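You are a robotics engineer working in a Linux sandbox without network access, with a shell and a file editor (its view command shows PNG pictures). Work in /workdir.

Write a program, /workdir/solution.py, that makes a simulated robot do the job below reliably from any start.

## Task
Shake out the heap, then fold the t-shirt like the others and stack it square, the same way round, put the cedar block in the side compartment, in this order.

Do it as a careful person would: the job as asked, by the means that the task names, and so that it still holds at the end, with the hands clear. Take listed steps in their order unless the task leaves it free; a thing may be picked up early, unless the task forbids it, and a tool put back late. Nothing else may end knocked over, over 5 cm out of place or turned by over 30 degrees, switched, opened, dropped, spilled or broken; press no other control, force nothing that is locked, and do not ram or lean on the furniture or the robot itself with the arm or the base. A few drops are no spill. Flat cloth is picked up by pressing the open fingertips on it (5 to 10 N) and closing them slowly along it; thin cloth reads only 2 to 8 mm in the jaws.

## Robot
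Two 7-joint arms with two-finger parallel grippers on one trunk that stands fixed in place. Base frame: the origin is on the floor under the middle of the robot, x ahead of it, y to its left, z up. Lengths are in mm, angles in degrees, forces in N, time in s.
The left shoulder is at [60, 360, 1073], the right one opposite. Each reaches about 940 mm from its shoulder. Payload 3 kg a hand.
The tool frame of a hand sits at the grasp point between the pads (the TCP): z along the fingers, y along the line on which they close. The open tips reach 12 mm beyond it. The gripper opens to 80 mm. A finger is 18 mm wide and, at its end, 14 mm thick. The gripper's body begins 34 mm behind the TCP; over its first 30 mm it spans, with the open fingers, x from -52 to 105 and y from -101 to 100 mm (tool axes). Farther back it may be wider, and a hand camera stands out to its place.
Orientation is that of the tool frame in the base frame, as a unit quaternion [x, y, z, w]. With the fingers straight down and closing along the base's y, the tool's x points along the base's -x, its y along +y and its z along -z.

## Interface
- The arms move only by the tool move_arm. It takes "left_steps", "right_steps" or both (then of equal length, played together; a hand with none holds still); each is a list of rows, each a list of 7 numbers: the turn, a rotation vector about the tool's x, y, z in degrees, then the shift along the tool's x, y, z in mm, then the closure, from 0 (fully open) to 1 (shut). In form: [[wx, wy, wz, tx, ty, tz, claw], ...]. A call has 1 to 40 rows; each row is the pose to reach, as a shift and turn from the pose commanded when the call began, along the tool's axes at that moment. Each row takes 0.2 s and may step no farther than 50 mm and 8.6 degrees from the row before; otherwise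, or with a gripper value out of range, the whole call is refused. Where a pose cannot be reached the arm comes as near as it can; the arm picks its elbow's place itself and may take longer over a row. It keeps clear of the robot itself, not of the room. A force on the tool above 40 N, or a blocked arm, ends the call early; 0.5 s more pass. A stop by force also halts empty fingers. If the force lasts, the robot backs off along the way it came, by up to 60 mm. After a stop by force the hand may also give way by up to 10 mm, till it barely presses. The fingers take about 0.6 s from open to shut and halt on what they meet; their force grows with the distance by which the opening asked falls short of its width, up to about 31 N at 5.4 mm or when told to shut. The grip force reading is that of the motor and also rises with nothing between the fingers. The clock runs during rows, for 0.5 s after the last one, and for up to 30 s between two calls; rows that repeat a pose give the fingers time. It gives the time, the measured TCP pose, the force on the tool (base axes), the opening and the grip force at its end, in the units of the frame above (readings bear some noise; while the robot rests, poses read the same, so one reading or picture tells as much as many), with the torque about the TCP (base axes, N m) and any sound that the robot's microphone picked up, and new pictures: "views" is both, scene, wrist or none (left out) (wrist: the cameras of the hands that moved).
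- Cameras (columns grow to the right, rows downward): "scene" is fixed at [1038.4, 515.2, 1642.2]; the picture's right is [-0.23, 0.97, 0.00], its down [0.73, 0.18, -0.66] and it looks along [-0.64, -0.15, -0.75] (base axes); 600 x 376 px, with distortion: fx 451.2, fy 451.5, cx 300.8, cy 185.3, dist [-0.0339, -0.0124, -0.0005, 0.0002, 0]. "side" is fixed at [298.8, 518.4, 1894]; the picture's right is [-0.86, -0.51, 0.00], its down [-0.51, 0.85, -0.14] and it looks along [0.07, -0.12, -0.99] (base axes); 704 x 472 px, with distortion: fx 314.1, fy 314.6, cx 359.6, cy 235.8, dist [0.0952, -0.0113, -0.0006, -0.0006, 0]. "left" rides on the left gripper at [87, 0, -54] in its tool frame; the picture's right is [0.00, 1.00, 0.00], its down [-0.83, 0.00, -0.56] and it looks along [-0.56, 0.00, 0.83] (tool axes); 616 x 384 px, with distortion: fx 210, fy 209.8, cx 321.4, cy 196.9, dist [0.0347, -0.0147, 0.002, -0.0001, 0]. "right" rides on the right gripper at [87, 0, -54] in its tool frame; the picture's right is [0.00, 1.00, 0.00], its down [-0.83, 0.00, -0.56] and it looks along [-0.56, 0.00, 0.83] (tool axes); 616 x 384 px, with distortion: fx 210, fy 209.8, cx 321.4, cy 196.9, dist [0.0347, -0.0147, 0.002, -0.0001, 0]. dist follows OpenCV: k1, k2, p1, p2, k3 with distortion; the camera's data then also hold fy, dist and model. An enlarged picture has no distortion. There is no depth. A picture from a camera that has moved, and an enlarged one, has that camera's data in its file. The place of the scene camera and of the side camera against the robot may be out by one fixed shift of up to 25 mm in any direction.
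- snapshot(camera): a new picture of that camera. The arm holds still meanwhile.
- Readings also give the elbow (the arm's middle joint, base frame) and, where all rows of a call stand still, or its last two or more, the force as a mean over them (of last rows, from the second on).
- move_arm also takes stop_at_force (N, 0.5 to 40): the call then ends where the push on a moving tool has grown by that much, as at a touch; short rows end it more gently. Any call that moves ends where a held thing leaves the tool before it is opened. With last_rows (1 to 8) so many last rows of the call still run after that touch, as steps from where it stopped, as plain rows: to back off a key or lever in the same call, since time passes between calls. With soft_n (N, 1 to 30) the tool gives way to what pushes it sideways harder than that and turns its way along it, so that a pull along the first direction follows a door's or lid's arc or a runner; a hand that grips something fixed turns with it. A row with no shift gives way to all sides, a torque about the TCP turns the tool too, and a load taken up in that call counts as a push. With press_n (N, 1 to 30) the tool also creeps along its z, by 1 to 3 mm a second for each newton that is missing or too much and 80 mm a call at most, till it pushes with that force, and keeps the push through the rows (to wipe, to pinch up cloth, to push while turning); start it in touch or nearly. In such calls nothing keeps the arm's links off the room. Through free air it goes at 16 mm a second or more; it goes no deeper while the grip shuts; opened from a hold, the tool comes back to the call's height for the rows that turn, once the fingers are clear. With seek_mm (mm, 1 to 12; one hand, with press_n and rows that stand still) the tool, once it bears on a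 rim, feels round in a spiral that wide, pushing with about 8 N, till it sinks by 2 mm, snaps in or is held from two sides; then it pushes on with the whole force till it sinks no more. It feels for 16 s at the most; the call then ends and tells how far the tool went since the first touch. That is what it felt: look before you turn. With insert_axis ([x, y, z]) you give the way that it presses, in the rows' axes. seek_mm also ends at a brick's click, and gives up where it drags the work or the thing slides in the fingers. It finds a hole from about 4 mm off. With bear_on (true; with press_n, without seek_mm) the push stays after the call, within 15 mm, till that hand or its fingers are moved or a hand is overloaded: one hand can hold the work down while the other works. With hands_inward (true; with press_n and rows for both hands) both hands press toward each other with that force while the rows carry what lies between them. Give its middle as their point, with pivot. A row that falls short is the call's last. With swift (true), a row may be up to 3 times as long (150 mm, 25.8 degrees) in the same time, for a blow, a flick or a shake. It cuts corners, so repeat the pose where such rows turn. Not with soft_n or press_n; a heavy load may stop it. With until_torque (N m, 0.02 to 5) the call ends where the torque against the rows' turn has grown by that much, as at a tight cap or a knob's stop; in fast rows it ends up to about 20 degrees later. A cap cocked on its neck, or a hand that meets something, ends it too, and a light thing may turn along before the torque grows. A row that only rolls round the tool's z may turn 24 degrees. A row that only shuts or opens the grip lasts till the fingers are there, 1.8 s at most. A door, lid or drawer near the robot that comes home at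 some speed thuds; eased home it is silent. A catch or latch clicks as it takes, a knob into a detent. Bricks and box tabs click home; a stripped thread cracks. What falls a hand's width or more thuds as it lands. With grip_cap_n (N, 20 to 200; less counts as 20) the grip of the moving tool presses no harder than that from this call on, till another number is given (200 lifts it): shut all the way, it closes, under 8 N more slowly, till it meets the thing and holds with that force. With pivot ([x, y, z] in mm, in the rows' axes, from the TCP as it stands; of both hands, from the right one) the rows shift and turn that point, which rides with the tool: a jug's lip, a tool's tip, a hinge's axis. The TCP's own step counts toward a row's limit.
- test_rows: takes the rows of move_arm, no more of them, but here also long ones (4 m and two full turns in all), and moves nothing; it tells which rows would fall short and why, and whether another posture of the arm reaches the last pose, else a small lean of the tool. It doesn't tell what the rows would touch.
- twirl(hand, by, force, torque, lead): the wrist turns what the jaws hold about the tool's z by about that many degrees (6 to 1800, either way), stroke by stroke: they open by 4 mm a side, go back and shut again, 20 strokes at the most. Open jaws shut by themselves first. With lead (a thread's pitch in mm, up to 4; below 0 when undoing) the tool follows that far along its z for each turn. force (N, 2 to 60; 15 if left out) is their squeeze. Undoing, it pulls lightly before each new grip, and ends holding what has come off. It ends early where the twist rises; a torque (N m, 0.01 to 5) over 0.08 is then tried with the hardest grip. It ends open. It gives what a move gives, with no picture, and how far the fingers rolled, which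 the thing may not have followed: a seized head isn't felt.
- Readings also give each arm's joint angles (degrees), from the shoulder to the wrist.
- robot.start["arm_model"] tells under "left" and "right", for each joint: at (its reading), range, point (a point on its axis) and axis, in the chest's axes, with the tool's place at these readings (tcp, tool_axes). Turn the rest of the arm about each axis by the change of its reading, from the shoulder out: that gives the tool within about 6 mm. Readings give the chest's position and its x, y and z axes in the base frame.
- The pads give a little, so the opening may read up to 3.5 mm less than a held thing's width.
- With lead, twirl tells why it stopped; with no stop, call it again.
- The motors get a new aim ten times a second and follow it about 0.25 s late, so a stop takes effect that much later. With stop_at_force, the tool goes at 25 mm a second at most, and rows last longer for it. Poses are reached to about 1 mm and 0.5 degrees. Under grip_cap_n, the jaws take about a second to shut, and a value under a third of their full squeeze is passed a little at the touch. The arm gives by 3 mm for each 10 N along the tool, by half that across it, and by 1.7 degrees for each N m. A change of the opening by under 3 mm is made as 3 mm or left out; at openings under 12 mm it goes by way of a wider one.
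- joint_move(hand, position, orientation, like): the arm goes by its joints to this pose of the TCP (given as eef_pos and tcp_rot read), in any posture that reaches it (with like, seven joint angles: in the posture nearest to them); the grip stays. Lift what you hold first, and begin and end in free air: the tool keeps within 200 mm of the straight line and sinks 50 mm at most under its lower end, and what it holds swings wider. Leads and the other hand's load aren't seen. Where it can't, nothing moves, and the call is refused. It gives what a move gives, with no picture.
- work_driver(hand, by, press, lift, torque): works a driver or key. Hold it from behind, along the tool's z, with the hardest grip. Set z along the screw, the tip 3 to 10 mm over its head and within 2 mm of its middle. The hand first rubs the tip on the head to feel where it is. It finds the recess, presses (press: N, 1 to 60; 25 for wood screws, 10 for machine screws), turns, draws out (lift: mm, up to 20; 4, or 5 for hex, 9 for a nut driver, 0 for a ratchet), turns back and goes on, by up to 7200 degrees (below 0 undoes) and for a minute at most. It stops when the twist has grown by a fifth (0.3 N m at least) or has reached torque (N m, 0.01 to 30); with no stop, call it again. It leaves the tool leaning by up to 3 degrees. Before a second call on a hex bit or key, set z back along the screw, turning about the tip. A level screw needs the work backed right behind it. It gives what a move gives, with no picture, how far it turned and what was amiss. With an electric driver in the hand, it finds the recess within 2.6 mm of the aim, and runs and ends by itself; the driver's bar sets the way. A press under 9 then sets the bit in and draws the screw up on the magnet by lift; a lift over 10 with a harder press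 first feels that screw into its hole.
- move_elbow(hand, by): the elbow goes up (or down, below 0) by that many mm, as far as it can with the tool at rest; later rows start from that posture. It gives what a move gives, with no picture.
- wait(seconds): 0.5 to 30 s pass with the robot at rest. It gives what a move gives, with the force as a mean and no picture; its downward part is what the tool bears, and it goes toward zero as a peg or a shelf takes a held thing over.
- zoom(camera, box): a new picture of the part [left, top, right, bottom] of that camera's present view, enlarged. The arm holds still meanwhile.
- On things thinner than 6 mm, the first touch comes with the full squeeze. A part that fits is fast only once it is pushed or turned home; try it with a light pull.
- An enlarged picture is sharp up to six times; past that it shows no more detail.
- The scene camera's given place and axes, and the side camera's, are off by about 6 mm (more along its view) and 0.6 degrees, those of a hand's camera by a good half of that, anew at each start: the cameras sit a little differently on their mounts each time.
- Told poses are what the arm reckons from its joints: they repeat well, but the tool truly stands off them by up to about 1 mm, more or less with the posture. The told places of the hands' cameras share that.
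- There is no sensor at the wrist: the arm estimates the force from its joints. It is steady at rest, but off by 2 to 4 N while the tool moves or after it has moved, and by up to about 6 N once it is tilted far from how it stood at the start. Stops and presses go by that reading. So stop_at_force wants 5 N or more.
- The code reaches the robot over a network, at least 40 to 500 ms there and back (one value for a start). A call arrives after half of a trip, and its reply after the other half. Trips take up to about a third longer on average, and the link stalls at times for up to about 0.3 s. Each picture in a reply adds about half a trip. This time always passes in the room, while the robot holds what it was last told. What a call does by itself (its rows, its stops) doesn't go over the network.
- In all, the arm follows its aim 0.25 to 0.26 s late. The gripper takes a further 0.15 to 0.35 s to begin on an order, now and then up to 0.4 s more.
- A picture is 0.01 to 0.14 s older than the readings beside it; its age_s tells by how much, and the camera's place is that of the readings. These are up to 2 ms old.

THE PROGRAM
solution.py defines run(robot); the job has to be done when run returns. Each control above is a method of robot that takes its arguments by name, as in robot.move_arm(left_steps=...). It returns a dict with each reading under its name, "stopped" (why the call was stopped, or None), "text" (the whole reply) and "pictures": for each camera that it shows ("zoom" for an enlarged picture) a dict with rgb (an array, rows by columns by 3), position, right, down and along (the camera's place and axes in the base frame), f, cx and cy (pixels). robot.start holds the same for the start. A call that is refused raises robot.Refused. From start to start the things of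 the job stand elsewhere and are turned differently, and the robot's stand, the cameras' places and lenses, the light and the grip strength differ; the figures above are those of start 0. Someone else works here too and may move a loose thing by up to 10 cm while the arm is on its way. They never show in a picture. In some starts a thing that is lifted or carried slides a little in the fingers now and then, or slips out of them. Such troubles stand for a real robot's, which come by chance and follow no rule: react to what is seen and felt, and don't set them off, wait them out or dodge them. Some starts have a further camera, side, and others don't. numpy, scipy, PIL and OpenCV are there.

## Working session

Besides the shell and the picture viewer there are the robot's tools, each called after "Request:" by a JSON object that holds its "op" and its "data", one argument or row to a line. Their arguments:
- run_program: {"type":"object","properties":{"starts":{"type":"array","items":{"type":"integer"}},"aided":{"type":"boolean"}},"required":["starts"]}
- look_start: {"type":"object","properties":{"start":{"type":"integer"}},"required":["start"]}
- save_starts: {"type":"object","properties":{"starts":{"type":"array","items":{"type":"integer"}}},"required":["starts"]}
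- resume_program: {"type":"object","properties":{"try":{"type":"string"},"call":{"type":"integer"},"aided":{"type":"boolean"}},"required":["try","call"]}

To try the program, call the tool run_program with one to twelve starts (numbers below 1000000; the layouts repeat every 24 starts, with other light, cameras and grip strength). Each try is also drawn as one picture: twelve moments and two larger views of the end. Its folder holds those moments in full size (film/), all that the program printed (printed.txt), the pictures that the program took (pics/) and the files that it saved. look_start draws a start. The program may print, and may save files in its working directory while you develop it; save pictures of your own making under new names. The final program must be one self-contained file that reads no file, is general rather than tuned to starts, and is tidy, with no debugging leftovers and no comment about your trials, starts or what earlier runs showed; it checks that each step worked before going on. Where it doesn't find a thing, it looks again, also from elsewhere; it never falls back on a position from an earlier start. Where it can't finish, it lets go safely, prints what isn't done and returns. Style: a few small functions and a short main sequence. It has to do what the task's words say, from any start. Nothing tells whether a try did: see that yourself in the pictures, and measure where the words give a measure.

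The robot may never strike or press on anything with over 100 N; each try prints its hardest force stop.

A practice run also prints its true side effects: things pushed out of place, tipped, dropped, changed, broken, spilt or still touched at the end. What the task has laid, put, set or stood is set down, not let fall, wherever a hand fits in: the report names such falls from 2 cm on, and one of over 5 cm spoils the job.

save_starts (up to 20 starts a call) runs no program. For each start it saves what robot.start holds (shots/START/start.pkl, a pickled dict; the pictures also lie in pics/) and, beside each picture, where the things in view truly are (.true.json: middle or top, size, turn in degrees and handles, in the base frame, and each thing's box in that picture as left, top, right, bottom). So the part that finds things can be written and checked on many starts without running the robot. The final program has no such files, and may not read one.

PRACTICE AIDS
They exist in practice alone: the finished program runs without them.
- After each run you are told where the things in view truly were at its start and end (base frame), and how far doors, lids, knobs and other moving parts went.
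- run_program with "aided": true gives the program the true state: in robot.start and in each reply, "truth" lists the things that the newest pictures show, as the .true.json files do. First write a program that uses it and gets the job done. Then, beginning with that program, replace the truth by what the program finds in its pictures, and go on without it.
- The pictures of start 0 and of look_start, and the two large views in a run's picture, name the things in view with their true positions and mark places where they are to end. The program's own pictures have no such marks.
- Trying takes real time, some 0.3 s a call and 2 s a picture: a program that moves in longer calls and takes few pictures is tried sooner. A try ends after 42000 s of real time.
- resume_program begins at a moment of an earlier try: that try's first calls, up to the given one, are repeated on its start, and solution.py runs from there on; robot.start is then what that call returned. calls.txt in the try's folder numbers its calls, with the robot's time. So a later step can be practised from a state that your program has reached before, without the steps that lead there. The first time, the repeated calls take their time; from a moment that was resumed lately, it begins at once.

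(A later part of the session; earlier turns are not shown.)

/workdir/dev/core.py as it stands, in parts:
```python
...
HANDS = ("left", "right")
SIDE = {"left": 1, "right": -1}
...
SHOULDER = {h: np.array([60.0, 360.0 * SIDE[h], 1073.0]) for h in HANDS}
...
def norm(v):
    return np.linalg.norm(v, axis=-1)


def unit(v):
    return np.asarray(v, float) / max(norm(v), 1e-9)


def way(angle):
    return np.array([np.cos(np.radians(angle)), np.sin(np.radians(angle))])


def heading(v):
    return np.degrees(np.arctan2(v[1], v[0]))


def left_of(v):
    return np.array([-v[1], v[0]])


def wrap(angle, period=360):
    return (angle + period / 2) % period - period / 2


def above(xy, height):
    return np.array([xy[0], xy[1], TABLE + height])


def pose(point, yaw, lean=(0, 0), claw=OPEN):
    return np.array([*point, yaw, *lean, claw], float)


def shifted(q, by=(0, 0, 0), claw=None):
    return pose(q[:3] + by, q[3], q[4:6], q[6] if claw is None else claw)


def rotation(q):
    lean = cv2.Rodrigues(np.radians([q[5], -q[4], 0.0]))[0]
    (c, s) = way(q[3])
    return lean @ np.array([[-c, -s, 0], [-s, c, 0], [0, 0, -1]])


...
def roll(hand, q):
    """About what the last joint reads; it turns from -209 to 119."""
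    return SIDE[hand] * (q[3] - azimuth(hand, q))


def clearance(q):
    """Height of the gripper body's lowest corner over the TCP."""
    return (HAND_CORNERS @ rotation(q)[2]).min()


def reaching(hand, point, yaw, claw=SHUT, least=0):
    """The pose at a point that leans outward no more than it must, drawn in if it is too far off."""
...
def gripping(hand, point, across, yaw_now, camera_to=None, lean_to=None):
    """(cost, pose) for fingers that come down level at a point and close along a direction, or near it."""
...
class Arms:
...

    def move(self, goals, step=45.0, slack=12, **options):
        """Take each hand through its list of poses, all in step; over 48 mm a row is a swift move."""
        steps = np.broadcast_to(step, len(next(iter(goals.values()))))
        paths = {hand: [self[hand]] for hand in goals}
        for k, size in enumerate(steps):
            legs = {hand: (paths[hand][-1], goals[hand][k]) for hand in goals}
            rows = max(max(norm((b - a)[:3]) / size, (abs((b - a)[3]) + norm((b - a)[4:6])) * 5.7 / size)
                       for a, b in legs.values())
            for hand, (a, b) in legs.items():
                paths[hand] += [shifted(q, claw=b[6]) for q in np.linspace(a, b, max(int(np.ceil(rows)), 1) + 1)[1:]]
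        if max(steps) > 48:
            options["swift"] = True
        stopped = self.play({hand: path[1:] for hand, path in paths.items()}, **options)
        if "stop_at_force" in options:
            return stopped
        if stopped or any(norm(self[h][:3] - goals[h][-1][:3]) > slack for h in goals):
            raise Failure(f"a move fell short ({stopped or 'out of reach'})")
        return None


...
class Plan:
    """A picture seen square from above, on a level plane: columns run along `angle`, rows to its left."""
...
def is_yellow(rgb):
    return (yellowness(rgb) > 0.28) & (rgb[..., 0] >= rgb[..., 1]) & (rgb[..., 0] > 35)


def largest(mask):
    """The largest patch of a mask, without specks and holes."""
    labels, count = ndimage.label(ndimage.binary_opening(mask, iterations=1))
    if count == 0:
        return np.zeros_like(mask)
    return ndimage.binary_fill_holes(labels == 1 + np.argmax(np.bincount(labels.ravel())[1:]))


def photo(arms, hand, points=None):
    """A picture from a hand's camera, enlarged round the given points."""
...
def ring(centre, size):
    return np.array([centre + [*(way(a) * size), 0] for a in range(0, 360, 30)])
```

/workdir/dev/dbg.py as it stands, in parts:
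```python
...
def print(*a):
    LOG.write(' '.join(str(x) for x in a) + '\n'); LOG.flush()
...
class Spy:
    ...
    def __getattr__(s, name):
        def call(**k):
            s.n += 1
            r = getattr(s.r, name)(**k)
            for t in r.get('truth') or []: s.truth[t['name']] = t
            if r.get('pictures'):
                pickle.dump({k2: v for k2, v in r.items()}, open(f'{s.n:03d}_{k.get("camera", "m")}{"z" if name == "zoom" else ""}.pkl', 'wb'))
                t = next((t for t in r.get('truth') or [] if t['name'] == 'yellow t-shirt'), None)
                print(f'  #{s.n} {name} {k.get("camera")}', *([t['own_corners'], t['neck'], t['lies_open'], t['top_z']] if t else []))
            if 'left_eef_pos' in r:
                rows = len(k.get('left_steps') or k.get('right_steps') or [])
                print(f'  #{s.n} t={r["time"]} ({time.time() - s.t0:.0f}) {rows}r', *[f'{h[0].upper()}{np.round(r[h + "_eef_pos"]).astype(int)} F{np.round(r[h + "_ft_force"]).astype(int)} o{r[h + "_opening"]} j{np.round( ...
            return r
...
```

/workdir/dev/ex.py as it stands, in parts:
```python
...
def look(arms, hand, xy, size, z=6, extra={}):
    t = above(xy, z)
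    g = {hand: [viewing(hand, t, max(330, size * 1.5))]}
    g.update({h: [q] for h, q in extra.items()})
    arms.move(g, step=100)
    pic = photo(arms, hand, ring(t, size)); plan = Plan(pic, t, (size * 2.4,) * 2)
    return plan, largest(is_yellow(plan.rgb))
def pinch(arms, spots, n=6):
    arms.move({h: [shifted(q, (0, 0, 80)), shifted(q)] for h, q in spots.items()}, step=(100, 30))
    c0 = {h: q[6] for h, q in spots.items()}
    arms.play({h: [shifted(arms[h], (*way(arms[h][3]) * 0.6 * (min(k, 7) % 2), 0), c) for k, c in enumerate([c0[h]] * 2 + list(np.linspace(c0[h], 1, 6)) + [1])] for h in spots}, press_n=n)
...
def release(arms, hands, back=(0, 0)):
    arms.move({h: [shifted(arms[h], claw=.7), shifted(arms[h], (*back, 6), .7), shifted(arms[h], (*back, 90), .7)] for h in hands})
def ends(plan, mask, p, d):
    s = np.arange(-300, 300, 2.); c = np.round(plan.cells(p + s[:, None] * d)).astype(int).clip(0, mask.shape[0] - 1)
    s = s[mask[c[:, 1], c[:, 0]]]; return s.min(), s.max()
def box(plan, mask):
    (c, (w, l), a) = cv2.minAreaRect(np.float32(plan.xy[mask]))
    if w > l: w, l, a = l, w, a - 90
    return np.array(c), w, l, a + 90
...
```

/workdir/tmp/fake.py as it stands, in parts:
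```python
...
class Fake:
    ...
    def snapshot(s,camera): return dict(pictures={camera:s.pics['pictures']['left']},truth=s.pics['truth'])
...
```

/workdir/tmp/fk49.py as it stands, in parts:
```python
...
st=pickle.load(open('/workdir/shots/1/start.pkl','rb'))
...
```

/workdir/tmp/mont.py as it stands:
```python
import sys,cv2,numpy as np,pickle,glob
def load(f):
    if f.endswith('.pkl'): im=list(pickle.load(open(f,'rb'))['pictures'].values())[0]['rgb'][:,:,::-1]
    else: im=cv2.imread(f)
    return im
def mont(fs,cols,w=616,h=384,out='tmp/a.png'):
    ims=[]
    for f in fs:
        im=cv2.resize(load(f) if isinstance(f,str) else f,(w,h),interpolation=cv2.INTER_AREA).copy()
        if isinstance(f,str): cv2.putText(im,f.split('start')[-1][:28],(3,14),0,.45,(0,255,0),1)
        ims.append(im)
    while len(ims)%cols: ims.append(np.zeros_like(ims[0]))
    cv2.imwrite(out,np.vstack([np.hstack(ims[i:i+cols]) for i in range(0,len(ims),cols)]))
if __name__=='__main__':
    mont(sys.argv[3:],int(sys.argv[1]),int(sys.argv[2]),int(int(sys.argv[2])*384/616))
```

```bash
cd /workdir && python3 tmp/mont.py 2 616 runs/009_start49/pics/044_zoom.png runs/009_start49/pics/051_scene.png runs/009_start49/pics/056_zoom.png runs/008_start49/film/$(ls runs/008_start49/film | tail -1) && cat runs/008_start49/log.txt | cut -c1-230 | head -60; cat runs/009_start49/calls.txt | tail -25
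```

```text
  #1 t=64.5 (99) 23r L[429 315 804] F[-1  1  0] o2.8 j[  0 160   0  11 -83] R[431  46 805] F[1 2 0] o3.1 j[-25 126  25  29 -60]  
  #2 t=66.4 (131) 4r L[414 316 894] F[ 0  2 -1] o23.8 j[  0 164   0  29 -82] R[416  46 894] F[ 1 -1 -1] o24.1 j[-33 129  14  38 -52]  
  #3 t=69.2 (146) 6r L[ 672  166 1150] F[1 2 0] o79.8 j[ 7 70 -3 97  1] R[ 431 -329 1081] F[-1 -1 -1] o80.1 j[-37 147 -24  69  26]  
  #4 snapshot left [[411.0, 316.0, 806.0], [415.0, 40.0, 797.0], [757.0, -13.0, 805.0], [712.0, 382.0, 786.0]] [805.0, 186.0, 782.0] 0.87 810.0
  #5 zoom left [[411.0, 316.0, 806.0], [415.0, 40.0, 797.0], [757.0, -13.0, 805.0], [712.0, 382.0, 786.0]] [805.0, 186.0, 782.0] 0.87 810.0
fit 0.7627201080322266 [594. 164.] 4
  #6 snapshot left [[411.0, 316.0, 806.0], [415.0, 40.0, 797.0], [757.0, -13.0, 805.0], [712.0, 382.0, 786.0]] [805.0, 186.0, 782.0] 0.87 810.0
  #7 zoom left [[411.0, 316.0, 806.0], [415.0, 40.0, 797.0], [757.0, -13.0, 805.0], [712.0, 382.0, 786.0]] [805.0, 186.0, 782.0] 0.87 810.0
-210.0 198.0
  #8 t=73.7 (179) 8r L[782  86 797] F[0 2 2] o39.8 j[ 1 62 -2 56 26] R[407  58 796] F[2 1 1] o40.0 j[-18 127  19  26  33]  
  #9 t=78.3 (244) 9r L[781  86 795] F[0 2 6] o3.4 j[ 1 62 -2 56 26] R[408  58 795] F[1 0 6] o2.2 j[-17 127  19  26  33]  
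  #10 t=81.1 (280) 10r L[ 796  100 1145] F[1 1 0] o3.4 j[ 6 60 -4 70 21] R[ 424  100 1147] F[1 0 0] o2.2 j[-22 101   2  74  51]  
  #11 t=84.0 (312) 8r L[ 798   90 1132] F[-1  1 -1] o3.4 j[ 15  60 -11  68  25] R[ 422   90 1131] F[2 0 0] o2.2 j[-18 106   1  71  50]  
  #12 snapshot scene [[433.0, 128.0, 857.0], [429.0, 86.0, 1115.0], [751.0, 57.0, 988.0], [751.0, 136.0, 803.0]] [826.0, 103.0, 1042.0] 0.17 1136.0
  #13 t=88.8 (366) 18r L[798  90 799] F[-1  2  3] o3.4 j[ 22  58 -24  56  30] R[422  90 798] F[1 1 0] o2.2 j[-12 120  13  30  42]  
  #14 snapshot scene [[428.0, 216.0, 782.0], [432.0, 85.0, 781.0], [746.0, 202.0, 790.0], [743.0, 119.0, 781.0]] [826.0, 174.0, 782.0] 0.46 812.0
  #15 t=91.0 (399) 4r L[798  81 887] F[0 2 0] o24.4 j[ 23  59 -22  63  29] R[422  80 888] F[ 1  1 -1] o24.1 j[-15 123   8  38  45]  
  #16 t=93.3 (404) 5r L[ 675  158 1075] F[ 0  1 -2] o80.1 j[ 31  74 -14  93   8] R[ 430 -330 1080] F[0 0 1] o80.1 j[-33 148 -22  67  23]  
  #17 snapshot left [[428.0, 216.0, 782.0], [432.0, 90.0, 782.0], [745.0, 205.0, 789.0], [743.0, 120.0, 781.0]] [828.0, 178.0, 782.0] 0.46 812.0
  #18 zoom left [[428.0, 216.0, 782.0], [432.0, 90.0, 782.0], [745.0, 205.0, 789.0], [743.0, 120.0, 781.0]] [828.0, 178.0, 782.0] 0.46 812.0
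strip [619.3 161.4] 191.95083618164062 421.75531005859375 -4.587982177734375
  #19 t=96.5 (420) 9r L[468 252 798] F[-1  2  0] o40.0 j[ 28 150 -30  17 -58] R[419 104 800] F[ 2 -2  2] o40.0 j[-18 118  20  32 -46]  
  #20 t=106.0 (669) 9r L[469 252 795] F[-2  4  9] o2.8 j[ 27 150 -31  16 -57] R[420 103 798] F[1 1 6] o2.5 j[-18 118  20  31 -46]  
gap 156.20499351813305
  #21 t=111.2 (774) 15r L[ 464  257 1207] F[0 2 0] o2.8 j[136 123 -26  89 -37] R[ 462  104 1207] F[1 0 0] o2.5 j[-20  85   4  85 -56]  
  #22 snapshot scene [[432.0, 249.0, 1185.0], [460.0, 88.0, 1189.0], [415.0, 155.0, 848.0], [408.0, 260.0, 869.0]] [463.0, 197.0, 784.0] 0.14 1221.0
  #23 t=117.4 (892) 22r L[504 259 809] F[1 3 2] o2.8 j[ 52 142 -52  29 -26] R[503 102 809] F[1 0 1] o2.5 j[-18 106  18  38 -70]  
  #24 t=119.5 (938) 4r L[493 259 898] F[ 1  1 -1] o23.8 j[ 86 146 -32  36 -40] R[492 102 898] F[0 2 0] o23.5 j[-21 108  14  46 -66]  
  #25 t=121.5 (974) 6r L[ 656  155 1049] F[-1  2  0] o79.8 j[ 52  82 -25  91  15] R[ 432 -330 1079] F[2 0 0] o79.8 j[-33 147 -21  67  22]  
  #26 snapshot left [[515.0, 198.0, 787.0], [518.0, 86.0, 798.0], [458.0, 119.0, 790.0], [464.0, 263.0, 796.0]] [447.0, 187.0, 785.0] 0.31 835.0
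  #27 zoom left [[515.0, 198.0, 787.0], [518.0, 86.0, 798.0], [458.0, 119.0, 790.0], [464.0, 263.0, 796.0]] [447.0, 187.0, 785.0] 0.31 835.0
packet [553.2 180.8] 224.40980529785156 261.7364807128906 77.00537872314453
  #28 t=124.8 (999) 9r L[649 161 801] F[-2  2  2] o39.8 j[ 53 106 -57  51 -51]  
  #29 t=129.2 (1106) 9r L[650 160 798] F[-1  2  5] o4.5 j[ 53 106 -58  51 -51]  
  #30 t=132.1 (1175) 11r L[ 452  203 1077] F[ 1  1 -1] o4.2 j[123 138 -37  73 -51]  
  #31 snapshot scene [[430.0, 224.0, 895.0], [426.0, 120.0, 958.0], [414.0, 172.0, 872.0], [499.0, 249.0, 783.0]] [408.0, 214.0, 821.0] 0.14 1082.0
  #32 t=136.6 (1293) 17r L[ 742  623 1081] F[-1  1 -1] o4.2 j[ 68  64 -48  89 -80]  
  #33 snapshot scene [[717.0, 633.0, 896.0], [756.0, 544.0, 956.0], [725.0, 578.0, 873.0], [780.0, 672.0, 781.0]] [693.0, 614.0, 828.0] 0.14 1085.0
  #34 t=140.4 (1423) 14r L[513 572 849] F[1 2 4] o4.2 j[ 71 132 -62  49 -62]  
  #35 snapshot scene [[608.0, 614.0, 852.0], [618.0, 496.0, 826.0], [681.0, 558.0, 828.0], [761.0, 671.0, 805.0]] [689.0, 614.0, 836.0] 0.27 890.0
  #36 t=143.6 (1521) 4r L[498 569 938] F[0 2 0] o24.4 j[ 89 135 -52  57 -68]  
  #37 t=145.8 (1529) 7r L[ 672  619 1098] F[-2  1  0] o80.1 j[ 53  67 -28  98  15]  
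  #38 snapshot left [[610.0, 614.0, 852.0], [618.0, 497.0, 824.0], [681.0, 557.0, 827.0], [758.0, 676.0, 803.0]] [690.0, 614.0, 835.0] 0.29 888.0
  #39 zoom left [[610.0, 614.0, 852.0], [618.0, 497.0, 824.0], [681.0, 557.0, 827.0], [758.0, 676.0, 803.0]] [690.0, 614.0, 835.0] 0.29 888.0
  #40 snapshot scene [[610.0, 614.0, 852.0], [618.0, 497.0, 824.0], [681.0, 557.0, 827.0], [758.0, 676.0, 803.0]] [690.0, 614.0, 835.0] 0.29 888.0
  #41 snapshot side [[610.0, 614.0, 852.0], [618.0, 497.0, 824.0], [681.0, 557.0, 827.0], [758.0, 676.0, 803.0]] [690.0, 614.0, 835.0] 0.29 888.0
20 44.1 s move_arm
21 48.2 s move_arm
22 50.3 s move_arm
23 53.8 s move_arm
24 54.0 s snapshot
25 56.3 s move_arm
26 59.1 s move_arm
27 59.3 s snapshot
28 59.7 s snapshot
29 65.1 s move_arm
30 67.0 s move_arm
31 69.1 s move_arm
32 69.3 s zoom
33 71.8 s move_arm
34 76.1 s move_arm
35 79.2 s move_arm
36 82.2 s move_arm
37 82.4 s snapshot
38 87.3 s move_arm
39 90.2 s move_arm
40 92.9 s move_arm
41 93.1 s zoom
42 97.2 s move_arm
43 106.0 s move_arm
44 106.9 s move_arm
```

View /workdir/tmp/a.png

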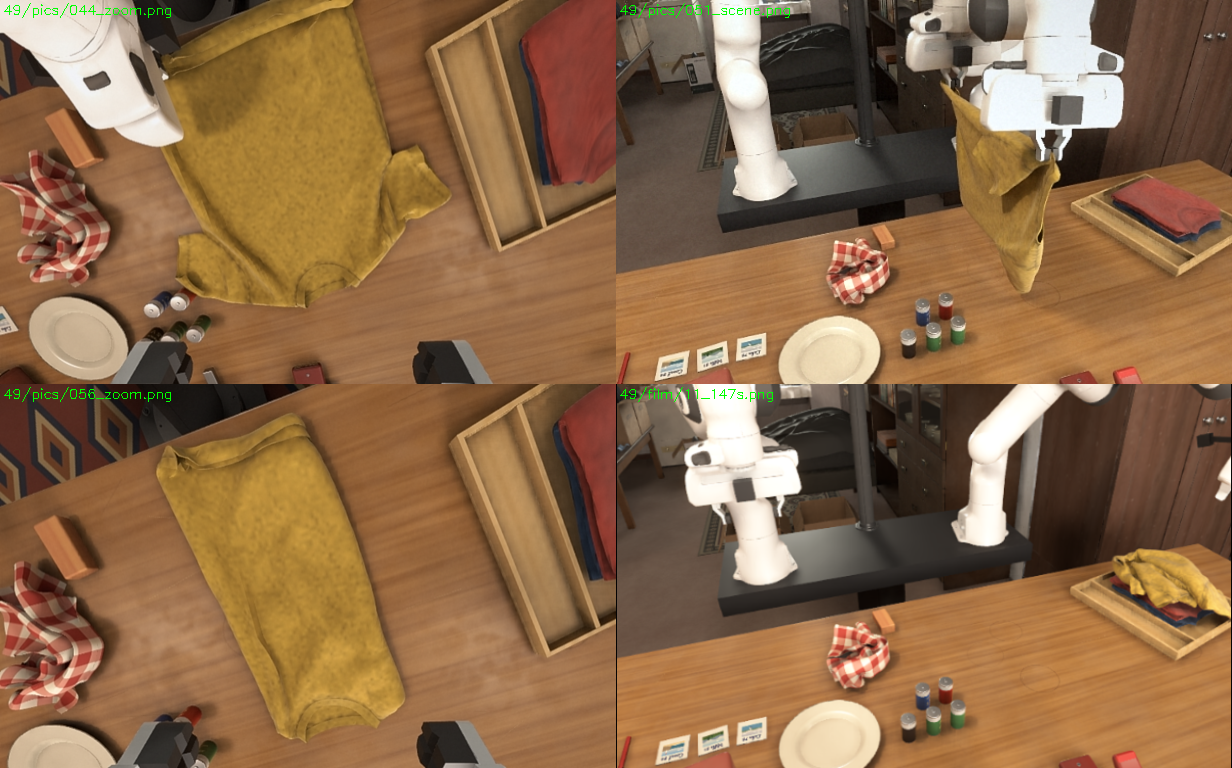

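```bash
cd /workdir && python3 - <<'E'
s=open('dev/core.py').read()
s=s.replace('''def clearance(q):''','''def posture(hand, q):
    """Joint angles that reach about this pose with the elbow straight up."""
    fingers = rotation(q)[:, 2]
    flange = q[:3] - 207 * fingers - SHOULDER[hand]
    tilt = q[4:6] @ unit(flange[:2])
    wrist = np.array([norm(flange[:2]), flange[2]]) - 88 * way(tilt)
    far = min(norm(wrist), 718)
    upper = 75.4 - heading(wrist) - np.degrees(np.arccos((far ** 2 - 47624) / (653.2 * far)))
    elbow = 206.8 - np.degrees(np.arccos((260960 - far ** 2) / 256577))
    return [-SIDE[hand] * heading(flange), upper, 0, elbow, 0, 180 - upper - elbow + tilt, roll(hand, q)]


def clearance(q):''')
s=s.replace('''    def move(self, goals, step''','''    def jump(self, hand, q):
        """Go to a pose in free air by the joints, which also puts the elbow back up."""
        self.reply = self.robot.joint_move(hand=hand, position=q[:3].tolist(), like=[float(a) for a in posture(hand, q)],
                                           orientation=Rotation.from_matrix(rotation(q)).as_quat().tolist())

    def move(self, goals, step''')
open('dev/core.py','w').write(s)
s=open('dev/dbg.py').read()
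s=s.replace('''.astype(int)[2:]}' for h in HANDS if h + '_steps' in k or rows == 0], r['stopped'] or '', r['text'] if 'short' in r['text'] or 'thud' in r['text'] else '')''','''.astype(int)}' for h in HANDS if h + '_steps' in k or k.get('hand') == h], r['stopped'] or '', *[l for l in r['text'].split('\\n') if 'short' in l or 'thud' in l or 'sound' in l])''')
s=s.replace('''{rows}r',''','''{rows or name}',''')
open('dev/dbg.py','w').write(s)
E
cat > dev/e6.py <<'E'
def pile_pose(R):
    return np.array([613., 597]), way(13)
PARK = pose((560, -330, 1050), 0)
def make_packet(arms, R, face_up=True):
    t = above((620, 180), 10)
    plan = Plan(photo(arms, 'left', ring(t, 250)), t, (600, 600)); mask = largest(is_yellow(plan.rgb))
    c, w, l, a = box(plan, mask); a = wrap(a, 180); d = way(a); print('strip', c, w, l, a)
    s = ((plan.xy[mask] - c) @ d).max(); p = c + d * (s - 228); e0, e1 = ends(plan, mask, p, left_of(d)); print('width', e1 - e0)
    pts = {'left': p + left_of(d) * (e1 - 12), 'right': p + left_of(d) * (e0 + 12)}
    spots = {h: gripping(h, above(pts[h], 19), d, arms[h][3], camera_to=left_of(d) * SIDE[h], lean_to=-15 * left_of(d) * SIDE[h])[1] for h in HANDS}
    for h in HANDS: print(spots[h], np.array(posture(h, spots[h]))); arms.jump(h, shifted(spots[h], (0, 0, 110)))
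    pinch(arms, spots, 8)
    gap = norm(pts['left'] - pts['right']); m = (pts['left'] + pts['right']) / 2; print('gap', gap)
    q = {h: arms[h] for h in HANDS}
    def at(*stops): arms.move({h: [shifted(q[h], (*(d * x), z)) for x, z in stops] for h in HANDS}, step=30)
    at((20, 120), (60, 250))
    R.snapshot(camera='scene')
    at((130, 235), (130, 235), (-90, 8))
    release(arms, HANDS, -10 * d)
    arms.move({'right': [PARK]}, step=100)
    plan, mask = look(arms, 'left', m + d * 20, 170, 15)
    R.snapshot(camera='scene')
    return plan, mask, d
def transfer(arms, R, plan, mask, d):
    c, w, l, a = box(plan, mask); print('packet', c, w, l, a)
    p = c + d * (ends(plan, mask, c, d)[0] + 8)
    q = gripping('left', above(p, 17), d, -90)[1]; q[4:6] += d * 9; q[6] = 0.4
    arms.jump('left', shifted(q, (0, 0, 110)))
    pinch(arms, {'left': q}, 8)
    pile, e = pile_pose(R)
    yaw = arms['left'][3]; y2 = yaw + wrap(heading(e) - heading(d))
    arms.move({'left': [pose(above(p + d * 50, 130), yaw, (0, 0), 1), pose(above(p + d * 190, 300), yaw, (0, 0), 1)]}, step=35)
    R.snapshot(camera='scene'); R.snapshot(camera='side')
    arms.move({'left': [reaching('left', above(pile + e * 115, 300), y2)] * 3}, step=35)
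    R.snapshot(camera='scene')
    arms.move({'left': [reaching('left', above(pile + e * 100, 260), y2), pose(above(pile - e * 102, 46 + 22), y2, e * 30, 1)]}, step=25)
    release(arms, ['left'], -e * 15)
    look(arms, 'left', pile, 190, 60); R.snapshot(camera='scene')
def main(arms, R):
    transfer(arms, R, *make_packet(arms, R))
E
cat dev/core.py dev/dbg.py dev/ex.py dev/e6.py > solution.py; cat tmp/fk49.py
```

```text
import sys; sys.path[:0]=['/workdir','/workdir/tmp']
from fake import *
import solution
st=pickle.load(open('/workdir/shots/1/start.pkl','rb'))
st['left_eef_pos']=[600,312,1250]; st['right_eef_pos']=[600,48,1250]; st['left_opening']=st['right_opening']=3
st['left_tcp_rot']=Rot.from_matrix(solution.rotation(solution.pose((0,0,0),-90))).as_quat(); st['right_tcp_rot']=Rot.from_matrix(solution.rotation(solution.pose((0,0,0),90))).as_quat()
st['left_joint angles'][6]=-85; st['right_joint angles'][6]=-53
solution.run(Fake(st,pickle.load(open('/workdir/runs/008_start49/017_left.pkl','rb'))))
```

```bash
cd /workdir && cat >> tmp/fake.py <<'E'
    def joint_move(s,hand,position,orientation,like):
        s.st[hand+'_eef_pos']=position; s.st[hand+'_tcp_rot']=orientation; s.st[hand+'_joint angles']=list(like); s.t+=2; s.st['time']=s.t; s.st['text']=''; s.st['pictures']={}
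        return dict(s.st)
E
cd tmp/w && rm -f log.txt && python3 ../fk49.py; cut -c1-250 log.txt
```

```text
  #1 zoom left [[428.0, 216.0, 782.0], [432.0, 90.0, 782.0], [745.0, 205.0, 789.0], [743.0, 120.0, 781.0]] [828.0, 178.0, 782.0] 0.46 812.0
strip [622.1 161.2] 190.17613220214844 415.94915771484375 -4.3160247802734375
width 162.0
[607.4 232.5 799.  -94.3  -1.1 -15.    0.5] [  7.7  29.5   0.  124.8   0.   26.6 -81.2]
  #2 t=2 (0) joint_move L[607 232 909] F[0 0 0] o3 j[  8  15   0 126   0  40 -81] 
[597.   94.9 799.   85.7   1.1  15.    0.5] [ 37.   44.9   0.   97.7   0.   47.3 -45.4]
  #3 t=4 (0) joint_move R[597  95 909] F[0 0 0] o3 j[ 37  33   0  99   0  57 -45] 
  #4 t=5.5 (0) 4 L[607 232 799] F[0 0 0] o40.0 j[  8  15   0 126   0  40 -81] R[597  95 799] F[0 0 0] o40.0 j[ 37  33   0  99   0  57 -45] 
  #5 t=8.0 (0) 9 L[607 232 799] F[0 0 0] o3 j[  8  15   0 126   0  40 -81] R[597  95 799] F[0 0 0] o3 j[ 37  33   0  99   0  57 -45] 
gap 138.0
  #6 t=10.7 (0) 10 L[ 667  227 1049] F[0 0 0] o3 j[  8  15   0 126   0  40 -82] R[ 657   91 1049] F[0 0 0] o3 j[ 37  33   0  99   0  57 -49] 
  #7 snapshot scene [[428.0, 216.0, 782.0], [432.0, 90.0, 782.0], [745.0, 205.0, 789.0], [743.0, 120.0, 781.0]] [828.0, 178.0, 782.0] 0.46 812.0
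  #8 t=14.4 (0) 15 L[518 239 807] F[0 0 0] o3 j[  8  15   0 126   0  40 -79] R[507 102 807] F[0 0 0] o3 j[ 37  33   0  99   0  57 -40] 
  #9 t=15.9 (0) 4 L[508 239 897] F[0 0 0] o24.000000000000004 j[  8  15   0 126   0  40 -79] R[497 103 897] F[0 0 0] o24.000000000000004 j[ 37  33   0  99   0  57 -39] 
  #10 t=17.8 (0) 6 R[ 560 -330 1050] F[0 0 0] o80.0 j[37 33  0 99  0 57  3] 
  #11 t=19.9 (0) 7 L[ 676  143 1040] F[0 0 0] o80.0 j[  8  15   0 126   0  40   3] 
  #12 zoom left [[428.0, 216.0, 782.0], [432.0, 90.0, 782.0], [745.0, 205.0, 789.0], [743.0, 120.0, 781.0]] [828.0, 178.0, 782.0] 0.46 812.0
  #13 snapshot scene [[428.0, 216.0, 782.0], [432.0, 90.0, 782.0], [745.0, 205.0, 789.0], [743.0, 120.0, 781.0]] [828.0, 178.0, 782.0] 0.46 812.0
packet [622.1 173.2] 185.99996948242188 407.99993896484375 0.0
  #14 t=21.9 (0) joint_move L[451 186 907] F[0 0 0] o80.0 j[ 26  -5   0 157   0  37 -70] 
  #15 t=23.4 (0) 4 L[451 186 797] F[0 0 0] o48.0 j[ 26  -5   0 157   0  37 -70] 
  #16 t=25.9 (0) 9 L[451 186 797] F[0 0 0] o3 j[ 26  -5   0 157   0  37 -70] 
  #17 t=28.8 (0) 11 L[ 640  172 1080] F[0 0 0] o3 j[ 26  -5   0 157   0  37 -76] 
  #18 snapshot scene [[428.0, 216.0, 782.0], [432.0, 90.0, 782.0], [745.0, 205.0, 789.0], [743.0, 120.0, 781.0]] [828.0, 178.0, 782.0] 0.46 812.0
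  #19 snapshot side [[428.0, 216.0, 782.0], [432.0, 90.0, 782.0], [745.0, 205.0, 789.0], [743.0, 120.0, 781.0]] [828.0, 178.0, 782.0] 0.46 812.0
  #20 t=32.7 (0) 16 L[ 725  623 1080] F[0 0 0] o3 j[ 26  -5   0 157   0  37 -99] 
  #21 snapshot scene [[428.0, 216.0, 782.0], [432.0, 90.0, 782.0], [745.0, 205.0, 789.0], [743.0, 120.0, 781.0]] [828.0, 178.0, 782.0] 0.46 812.0
  #22 t=36.2 (0) 14 L[514 574 848] F[0 0 0] o3 j[  26   -5    0  157    0   37 -102] 
  #23 t=37.7 (0) 4 L[499 571 938] F[0 0 0] o24.000000000000004 j[  26   -5    0  157    0   37 -103] 
  #24 t=40.2 (0) 9 L[ 656  615 1088] F[0 0 0] o80.0 j[ 26  -5   0 157   0  37   1] 
  #25 zoom left [[428.0, 216.0, 782.0], [432.0, 90.0, 782.0], [745.0, 205.0, 789.0], [743.0, 120.0, 781.0]] [828.0, 178.0, 782.0] 0.46 812.0
  #26 snapshot scene [[428.0, 216.0, 782.0], [432.0, 90.0, 782.0], [745.0, 205.0, 789.0], [743.0, 120.0, 781.0]] [828.0, 178.0, 782.0] 0.46 812.0
```

Request:
{"op": "resume_program", "data": {
  "try": "009_start49",
  "call": 40,
  "aided": true
}}

```text
start 49: the program ran to its end; ended at 127 s after 17 calls; force stops 1, the hardest at 65 N; side effects: child tee is still touched; picture: runs/010_start49/film.png
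truly, at the start (base frame, mm): yellow t-shirt middle [552.0, -377.0, 806.0], its own corners (two of the hem, then the upper outer ends) [[535.0, -369.0, 781.0], [565.0, -429.0, 781.0], [584.0, -467.0, 785.0], [492.0, -299.0, 781.0]], the middle of its top edge [544.0, -492.0, 781.0], 24% lying open; cedar block middle [478.0, -95.0, 791.0], turned -85.0 degrees; side compartment top [649.0, 459.0, 785.0], turned -78.0 degrees; checked napkin middle [585.0, -167.0, 803.0], its own corners [[675.0, -199.0, 807.0], [605.0, -238.0, 796.0], [573.0, -245.0, 794.0], [514.0, -127.0, 780.0]], 25% lying open; photo slide middle [700.0, -390.0, 781.0], turned -91.0 degrees; photo slide middle [700.0, -455.0, 781.0], turned -84.0 degrees; coin saucer middle [770.0, -260.0, 789.0], turned 90.0 degrees; photo slide middle [700.0, -520.0, 781.0], turned -90.0 degrees; battery middle [740.0, -40.0, 805.0], turned -48.0 degrees; viewer switch middle [800.0, -511.0, 816.0], turned to 0.0 degrees (shut 0.0, open 60.0); battery middle [740.0, -85.0, 805.0], turned 161.0 degrees; slide viewer middle [843.0, -463.0, 827.0], turned -79.0 degrees
truly, at the end (base frame, mm): yellow t-shirt middle [601.0, 171.0, 794.0], its own corners (two of the hem, then the upper outer ends) [[663.0, 254.0, 792.0], [649.0, 84.0, 781.0], [630.0, 126.0, 786.0], [676.0, 194.0, 781.0]], the middle of its top edge [720.0, 161.0, 782.0], 33% lying open; cedar block middle [478.0, -95.0, 791.0], turned -85.0 degrees; side compartment top [649.0, 459.0, 785.0], turned -78.0 degrees; checked napkin middle [585.0, -167.0, 803.0], its own corners [[675.0, -199.0, 807.0], [605.0, -238.0, 796.0], [573.0, -245.0, 794.0], [514.0, -127.0, 780.0]], 25% lying open; photo slide middle [700.0, -390.0, 781.0], turned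 -91.0 degrees; battery middle [740.0, -40.0, 805.0], turned -48.0 degrees; photo slide middle [700.0, -455.0, 781.0], turned -84.0 degrees; coin saucer middle [770.0, -260.0, 789.0], turned 90.0 degrees; battery middle [740.0, -85.0, 805.0], turned 161.0 degrees; photo slide middle [700.0, -520.0, 781.0], turned -90.0 degrees; rechargeable battery middle [800.0, -40.0, 805.0], turned -71.0 degrees; viewer switch middle [800.0, -511.0, 816.0], turned to 0.0 degrees (shut 0.0, open 60.0); rechargeable battery middle [800.0, -85.0, 805.0], turned -180.0 degrees; slide viewer middle [843.0, -463.0, 827.0], turned -79.0 degrees; battery middle [800.0, -130.0, 805.0], turned -157.0 degrees; viewer contact arm middle [894.0, -495.0, 903.0], turned to 100.0 degrees (shut 0.0, open 100.0)
truly, parts that move: viewer switch turns from 0 (shut) to 60 (open) degrees: 0 at the start, 0 to 0 on the way, 0 at the end; number wheel turns from 0 (shut) to 270 (open) degrees: 0 at the start, 0 to 0 on the way, 0 at the end; desk stapler lever turns from 0 (shut) to 36 (open) degrees: -0 at the start, -0 to -0 on the way, -0 at the end; staple hatch turns from 0 (shut) to 100 (open) degrees: -0 at the start, -0 to -0 on the way, -0 at the end; embosser lever turns from 0 (shut) to 35 (open) degrees: -0 at the start, -0 to -0 on the way, -0 at the end; viewer contact arm turns from 0 (shut) to 100 (open) degrees: 100 at the start, 100 to 100 on the way, 100 at the end
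```

```bash
cd /workdir; cut -c1-260 runs/010_start49/log.txt; ls runs/010_start49 runs/010_start49/pics; cd runs/010_start49; python3 ../../tmp/mont.py 2 616 $(ls *.pkl | tail -5) 2>/dev/null; cd /workdir;  python3 tmp/mont.py 2 616 $(ls runs/010_start49/*.pkl | tail -3) runs/010_start49/film/$(ls runs/010_start49/film | tail -1)
```

```text
  #1 snapshot left [[463.0, 199.0, 781.0], [432.0, 83.0, 799.0], [699.0, 190.0, 790.0], [750.0, 152.0, 781.0]] [826.0, 160.0, 782.0] 0.52 810.0
  #2 snapshot right [[463.0, 199.0, 781.0], [432.0, 83.0, 799.0], [699.0, 190.0, 790.0], [750.0, 152.0, 781.0]] [826.0, 160.0, 782.0] 0.52 810.0
  #3 zoom left [[463.0, 199.0, 781.0], [432.0, 83.0, 799.0], [699.0, 190.0, 790.0], [750.0, 152.0, 781.0]] [826.0, 160.0, 782.0] 0.52 810.0
strip [617.6 158.9] 200.41796875 435.9905700683594 4.422911167144775
width 194.0
[601.  243.8 799.  -85.6   1.2 -15.    0.5] [  6.7  28.2   0.  128.    0.   26.6 -73.5]
  #4 t=98.2 (13) joint_move L[601 244 909] F[-1  0  2] o80.1 j[ -5  14  15 128  19  36 -91] 
[614.1  74.3 799.   94.4  -1.2  15.    0.5] [ 34.3  45.7   0.   95.6   0.   46.2 -56.3]
  #5 t=101.5 (20) joint_move R[615  75 909] F[ 0 -2 -1] o79.5 j[ 28  34  10  97  11  42 -67] 
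  #6 t=103.2 (30) 4 L[602 244 799] F[-1  4  2] o40.0 j[ -5  29  16 127  20  22 -96] R[614  74 800] F[0 0 1] o39.5 j[ 28  46  10  96  11  32 -69] 
  #7 t=107.7 (107) 9 L[602 242 797] F[0 3 9] o3.4 j[ -4  29  15 127  19  22 -95] R[614  76 798] F[2 0 6] o3.4 j[ 28  46  10  95  11  31 -69] 
gap 169.99999999999997
  #8 t=110.6 (159) 10 L[ 662  247 1045] F[ 0  4 -1] o3.4 j[ -6  11  14 110  14  57 -86] R[ 675   82 1043] F[ 0 -1  0] o3.4 j[ 25  37  11  73   8  64 -64] 
  #9 snapshot scene [[673.0, 252.0, 854.0], [617.0, 93.0, 837.0], [650.0, 129.0, 903.0], [665.0, 189.0, 845.0]] [695.0, 158.0, 824.0] 0.15 1049.0
  #10 t=114.8 (227) 15 L[513 236 805] F[2 2 3] o3.4 j[  -8   19   22  144   28   15 -100] R[525  69 806] F[ 0 -1  1] o3.4 j[ 29  36  13 115  11  22 -66] 
  #11 t=116.9 (266) 4 L[502 234 895] F[ 0  2 -1] o24.4 j[ -9   2  24 147  28  28 -96] R[515  66 895] F[ 1 -2  0] o24.4 j[ 29  23  13 118  13  30 -64] 
  #12 t=119.2 (273) 7 R[ 560 -330 1050] F[ 0  1 -1] o80.1 j[ 12  -7  -8 130  -1  57   4] 
  #13 t=121.2 (278) 6 L[ 671  146 1044] F[-2  3 -1] o79.5 j[10 36 14 70 -7 97  4] 
  #14 zoom left [[663.0, 254.0, 792.0], [649.0, 84.0, 781.0], [630.0, 126.0, 786.0], [676.0, 194.0, 781.0]] [720.0, 161.0, 782.0] 0.33 828.0
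  #15 snapshot scene [[663.0, 254.0, 792.0], [649.0, 84.0, 781.0], [630.0, 126.0, 786.0], [676.0, 194.0, 781.0]] [720.0, 161.0, 782.0] 0.33 828.0
packet [610.6 170.1] 235.0064239501953 237.8029327392578 2.862405300140381
  #16 t=125.0 (289) joint_move L[501 162 907] F[-1  1 -2] o79.5 j[ 10   3  14 146 -12  24 -50] 
  #17 t=126.8 (303) 4 L[500 161 798] F[0 2 1] o47.6 j[ 19  21   2 143 -29  10 -36] stopped in row 4 (left hand): the force on the tool passed its limit at 65 N (the readings are from after the stop); the commanded pose is now the measured one
Traceback (most recent call last):
  File "solution.py", line 364, in run
    try: main(arms, R)
         ~~~~^^^^^^^^^
  File "solution.py", line 405, in main
    transfer(arms, R, *make_packet(arms, R))
    ~~~~~~~~^^^^^^^^^^^^^^^^^^^^^^^^^^^^^^^^
  File "solution.py", line 394, in transfer
    pinch(arms, {'left': q}, 8)
    ~~~~~^^^^^^^^^^^^^^^^^^^^^^
  File "solution.py", line 346, in pinch
    arms.move({h: [shifted(q, (0, 0, 80)), shifted(q)] for h, q in spots.items()}, step=(100, 30))
    ~~~~~~~~~^^^^^^^^^^^^^^^^^^^^^^^^^^^^^^^^^^^^^^^^^^^^^^^^^^^^^^^^^^^^^^^^^^^^^^^^^^^^^^^^^^^^^
  File "solution.py", line 214, in move
    raise Failure(f"a move fell short ({stopped or 'out of reach'})")
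<run_path>.Failure: a move fell short (stopped in row 4 (left hand): the force on the tool passed its limit at 65 N (the readings are from after the stop); the commanded pose is now the measured one)

runs/010_start49:
001_left.pkl
002_right.pkl
003_leftz.pkl
009_scene.pkl
014_leftz.pkl
015_scene.pkl
calls.txt
film
film.png
log.txt
pics
printed.txt
solution.py

runs/010_start49/pics:
058_left.json
058_left.png
059_right.json
059_right.png
060_zoom.json
060_zoom.png
068_scene.json
068_scene.png
074_zoom.json
074_zoom.png
075_scene.json
075_scene.png
```

View /workdir/tmp/a.png

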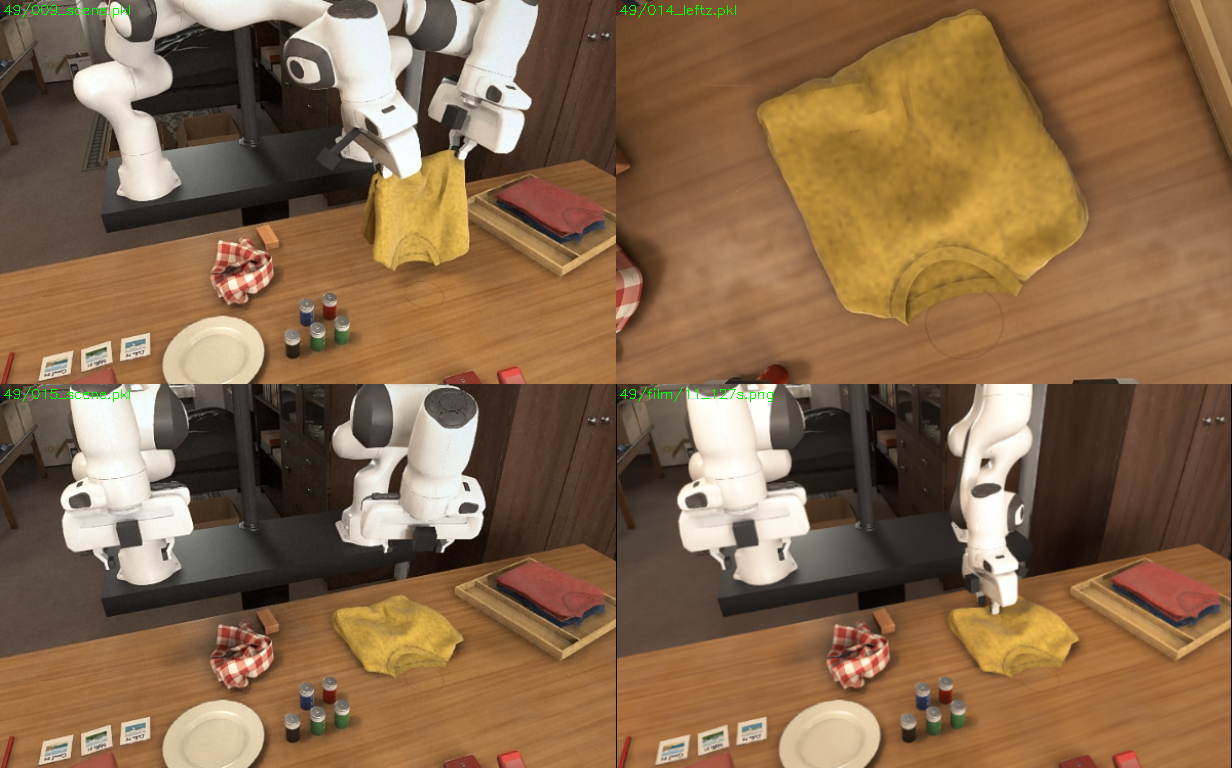

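```bash
cd /workdir && tail -20 runs/010_start49/calls.txt; cat > dev/e7.py <<'E'
def pile_pose(R):
    return np.array([613., 597]), way(13)
def main(arms, R):
    t = above((620, 160), 15)
    plan = Plan(photo(arms, 'left', ring(t, 170)), t, (400, 400)); mask = largest(is_yellow(plan.rgb)); d = way(4)
    c, w, l, a = box(plan, mask); print('packet', c, w, l, a)
    s = (plan.xy[mask] - c) @ d; near = plan.xy[mask][s < s.min() + 50]; x = (near - c) @ left_of(d); c = c + left_of(d) * (x.min() + x.max()) / 2; print('near width', np.ptp(x))
    p = c + d * (ends(plan, mask, c, d)[0] + 10)
    q = gripping('left', above(p, 28), d, -90)[1]; q[4:6] += d * 6; q[6] = 0.3
    arms.jump('left', shifted(q, (0, 0, 110)))
    pinch(arms, {'left': q}, 12)
    R.snapshot(camera='left')
    pile, e = pile_pose(R)
    yaw = arms['left'][3]; y2 = yaw + wrap(heading(e) - heading(d))
    arms.move({'left': [pose(above(p + d * 50, 130), yaw, (0, 0), 1), pose(above(p + d * 190, 300), yaw, (0, 0), 1)]}, step=35)
    R.snapshot(camera='scene'); R.snapshot(camera='side')
    arms.move({'left': [reaching('left', above(pile + e * 115, 300), y2)] * 3}, step=35)
    R.snapshot(camera='scene')
    arms.move({'left': [reaching('left', above(pile + e * 100, 260), y2), pose(above(pile - e * 102, 46 + 26), y2, e * 30, 1)]}, step=25)
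    R.snapshot(camera='scene')
    release(arms, ['left'], -e * 15)
    look(arms, 'left', pile, 190, 60); R.snapshot(camera='scene')
E
cat dev/core.py dev/dbg.py dev/ex.py dev/e7.py > solution.py; cd tmp/w && rm -f log.txt && python3 ../fk49.py; tail -3 log.txt | cut -c1-250
```

```text
38 87.3 s move_arm
39 90.2 s move_arm
40 92.9 s move_arm
41 93.1 s snapshot
42 93.5 s snapshot
43 93.8 s zoom
44 98.2 s joint_move
45 101.5 s joint_move
46 103.2 s move_arm
47 107.7 s move_arm
48 110.6 s move_arm
49 110.8 s snapshot
50 114.8 s move_arm
51 116.9 s move_arm
52 119.2 s move_arm
53 121.2 s move_arm
54 121.4 s zoom
55 121.8 s snapshot
56 125.0 s joint_move
57 126.8 s move_arm
  #14 t=20.3 (0) 9 L[ 656  615 1088] F[0 0 0] o80.0 j[ 29  -5   0 153   0  38   1] 
  #15 zoom left [[428.0, 216.0, 782.0], [432.0, 90.0, 782.0], [745.0, 205.0, 789.0], [743.0, 120.0, 781.0]] [828.0, 178.0, 782.0] 0.46 812.0
  #16 snapshot scene [[428.0, 216.0, 782.0], [432.0, 90.0, 782.0], [745.0, 205.0, 789.0], [743.0, 120.0, 781.0]] [828.0, 178.0, 782.0] 0.46 812.0
```

Request:
{"op": "resume_program", "data": {
  "try": "010_start49",
  "call": 53,
  "aided": true
}}

```text
start 49: the program ran to its end; ended at 150 s after 18 calls; force stops 0; side effects: none; picture: runs/011_start49/film.png
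truly, at the start (base frame, mm): yellow t-shirt middle [552.0, -377.0, 806.0], its own corners (two of the hem, then the upper outer ends) [[535.0, -369.0, 781.0], [565.0, -429.0, 781.0], [584.0, -467.0, 785.0], [492.0, -299.0, 781.0]], the middle of its top edge [544.0, -492.0, 781.0], 24% lying open; cedar block middle [478.0, -95.0, 791.0], turned -85.0 degrees; side compartment top [649.0, 459.0, 785.0], turned -78.0 degrees; checked napkin middle [585.0, -167.0, 803.0], its own corners [[675.0, -199.0, 807.0], [605.0, -238.0, 796.0], [573.0, -245.0, 794.0], [514.0, -127.0, 780.0]], 25% lying open; photo slide middle [700.0, -390.0, 781.0], turned -91.0 degrees; photo slide middle [700.0, -455.0, 781.0], turned -84.0 degrees; coin saucer middle [770.0, -260.0, 789.0], turned 90.0 degrees; photo slide middle [700.0, -520.0, 781.0], turned -90.0 degrees; battery middle [740.0, -40.0, 805.0], turned -48.0 degrees; viewer switch middle [800.0, -511.0, 816.0], turned to 0.0 degrees (shut 0.0, open 60.0); battery middle [740.0, -85.0, 805.0], turned 161.0 degrees; slide viewer middle [843.0, -463.0, 827.0], turned -79.0 degrees
truly, at the end (base frame, mm): yellow t-shirt middle [630.0, 601.0, 846.0], its own corners (two of the hem, then the upper outer ends) [[669.0, 640.0, 828.0], [677.0, 601.0, 828.0], [685.0, 543.0, 833.0], [729.0, 699.0, 789.0]], the middle of its top edge [726.0, 599.0, 851.0], 28% lying open; cedar block middle [478.0, -95.0, 791.0], turned -85.0 degrees; side compartment top [649.0, 459.0, 785.0], turned -78.0 degrees; folded t-shirt middle [614.0, 597.0, 816.0], turned -77.0 degrees; folded t-shirt middle [618.0, 605.0, 795.0], turned -79.0 degrees; checked napkin middle [585.0, -167.0, 803.0], its own corners [[675.0, -199.0, 807.0],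 [605.0, -238.0, 796.0], [573.0, -245.0, 794.0], [514.0, -127.0, 780.0]], 25% lying open; photo slide middle [700.0, -390.0, 781.0], turned -91.0 degrees; linen tray middle [625.0, 570.0, 791.0], turned -78.0 degrees; photo slide middle [700.0, -455.0, 781.0], turned -84.0 degrees; coin saucer middle [770.0, -260.0, 789.0], turned 90.0 degrees; photo slide middle [700.0, -520.0, 781.0], turned -90.0 degrees; viewer switch middle [800.0, -511.0, 816.0], turned to 0.0 degrees (shut 0.0, open 60.0); slide viewer middle [843.0, -463.0, 827.0], turned -79.0 degrees; battery middle [740.0, -85.0, 805.0], turned 161.0 degrees; battery middle [800.0, -130.0, 805.0], turned -157.0 degrees; viewer contact arm middle [894.0, -495.0, 903.0], turned to 100.0 degrees (shut 0.0, open 100.0)
truly, parts that move: viewer switch turns from 0 (shut) to 60 (open) degrees: 0 at the start, 0 to 0 on the way, 0 at the end; sorting table middle drawer slides from 0 (shut) to 288 (open) mm: 0 at the start, 0 to 0 on the way, 0 at the end; number wheel turns from 0 (shut) to 270 (open) degrees: 0 at the start, 0 to 0 on the way, 0 at the end; viewer contact arm turns from 0 (shut) to 100 (open) degrees: 100 at the start, 100 to 100 on the way, 100 at the end
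```

```bash
cd /workdir; cut -c1-260 runs/011_start49/log.txt; python3 tmp/mont.py 2 616 $(ls runs/011_start49/*.pkl | tail -7 | grep -v side)
```

```text
  #1 snapshot left [[663.0, 254.0, 792.0], [649.0, 84.0, 781.0], [630.0, 126.0, 786.0], [676.0, 194.0, 781.0]] [720.0, 161.0, 782.0] 0.33 828.0
  #2 snapshot right [[663.0, 254.0, 792.0], [649.0, 84.0, 781.0], [630.0, 126.0, 786.0], [676.0, 194.0, 781.0]] [720.0, 161.0, 782.0] 0.33 828.0
  #3 zoom left [[663.0, 254.0, 792.0], [649.0, 84.0, 781.0], [630.0, 126.0, 786.0], [676.0, 194.0, 781.0]] [720.0, 161.0, 782.0] 0.33 828.0
packet [610.8 170.2] 234.5759735107422 238.02696228027344 2.602562189102173
near width 209.76747644953957
  #4 t=125.2 (11) joint_move L[504 152 919] F[-2  2 -1] o79.5 j[ 17   3   8 143  -7  30 -55] 
  #5 t=126.9 (19) 4 L[503 152 808] F[0 1 1] o55.7 j[ 22  19   2 142 -14  14 -48] 
  #6 t=130.2 (67) 9 L[506 152 795] F[-1  5 13] o3.9 j[ 23  22   1 141 -15  13 -48] 
  #7 snapshot left [[653.0, 250.0, 792.0], [638.0, 83.0, 782.0], [616.0, 124.0, 787.0], [671.0, 191.0, 781.0]] [710.0, 156.0, 782.0] 0.32 829.0
  #8 t=133.5 (116) 11 L[ 694  168 1074] F[ 0  2 -2] o3.9 j[ 10  20   8  91  -3  69 -67] 
  #9 snapshot scene [[636.0, 187.0, 830.0], [664.0, 145.0, 869.0], [642.0, 86.0, 871.0], [709.0, 244.0, 804.0]] [730.0, 132.0, 858.0] 0.14 1081.0
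  #10 snapshot side [[636.0, 188.0, 830.0], [674.0, 149.0, 868.0], [653.0, 108.0, 865.0], [704.0, 248.0, 805.0]] [736.0, 142.0, 857.0] 0.13 1081.0
  #11 t=138.0 (174) 16 L[ 725  623 1080] F[-1  2  0] o3.9 j[ -18   31   -4   73    2   76 -100] 
  #12 snapshot scene [[671.0, 637.0, 833.0], [709.0, 598.0, 873.0], [699.0, 546.0, 870.0], [735.0, 716.0, 809.0]] [769.0, 608.0, 862.0] 0.14 1087.0
  #13 t=142.0 (235) 14 L[514 574 853] F[-1  1 -1] o3.6 j[ -73   26   54  148   45  -20 -152] 
  #14 snapshot scene [[669.0, 640.0, 828.0], [677.0, 601.0, 828.0], [685.0, 543.0, 833.0], [729.0, 698.0, 791.0]] [725.0, 599.0, 855.0] 0.27 887.0
  #15 t=145.0 (265) 4 L[499 572 941] F[1 4 0] o23.8 j[-132    5  112  153   45   -2 -143] 
  #16 t=149.2 (272) 9 L[ 656  615 1088] F[0 2 0] o79.8 j[-49  42  43  62 -23 107  12] 
  #17 zoom left [[669.0, 640.0, 828.0], [677.0, 601.0, 828.0], [685.0, 543.0, 833.0], [729.0, 699.0, 789.0]] [726.0, 599.0, 851.0] 0.28 887.0
  #18 snapshot scene [[669.0, 640.0, 828.0], [677.0, 601.0, 828.0], [685.0, 543.0, 833.0], [729.0, 699.0, 789.0]] [726.0, 599.0, 851.0] 0.28 887.0
```

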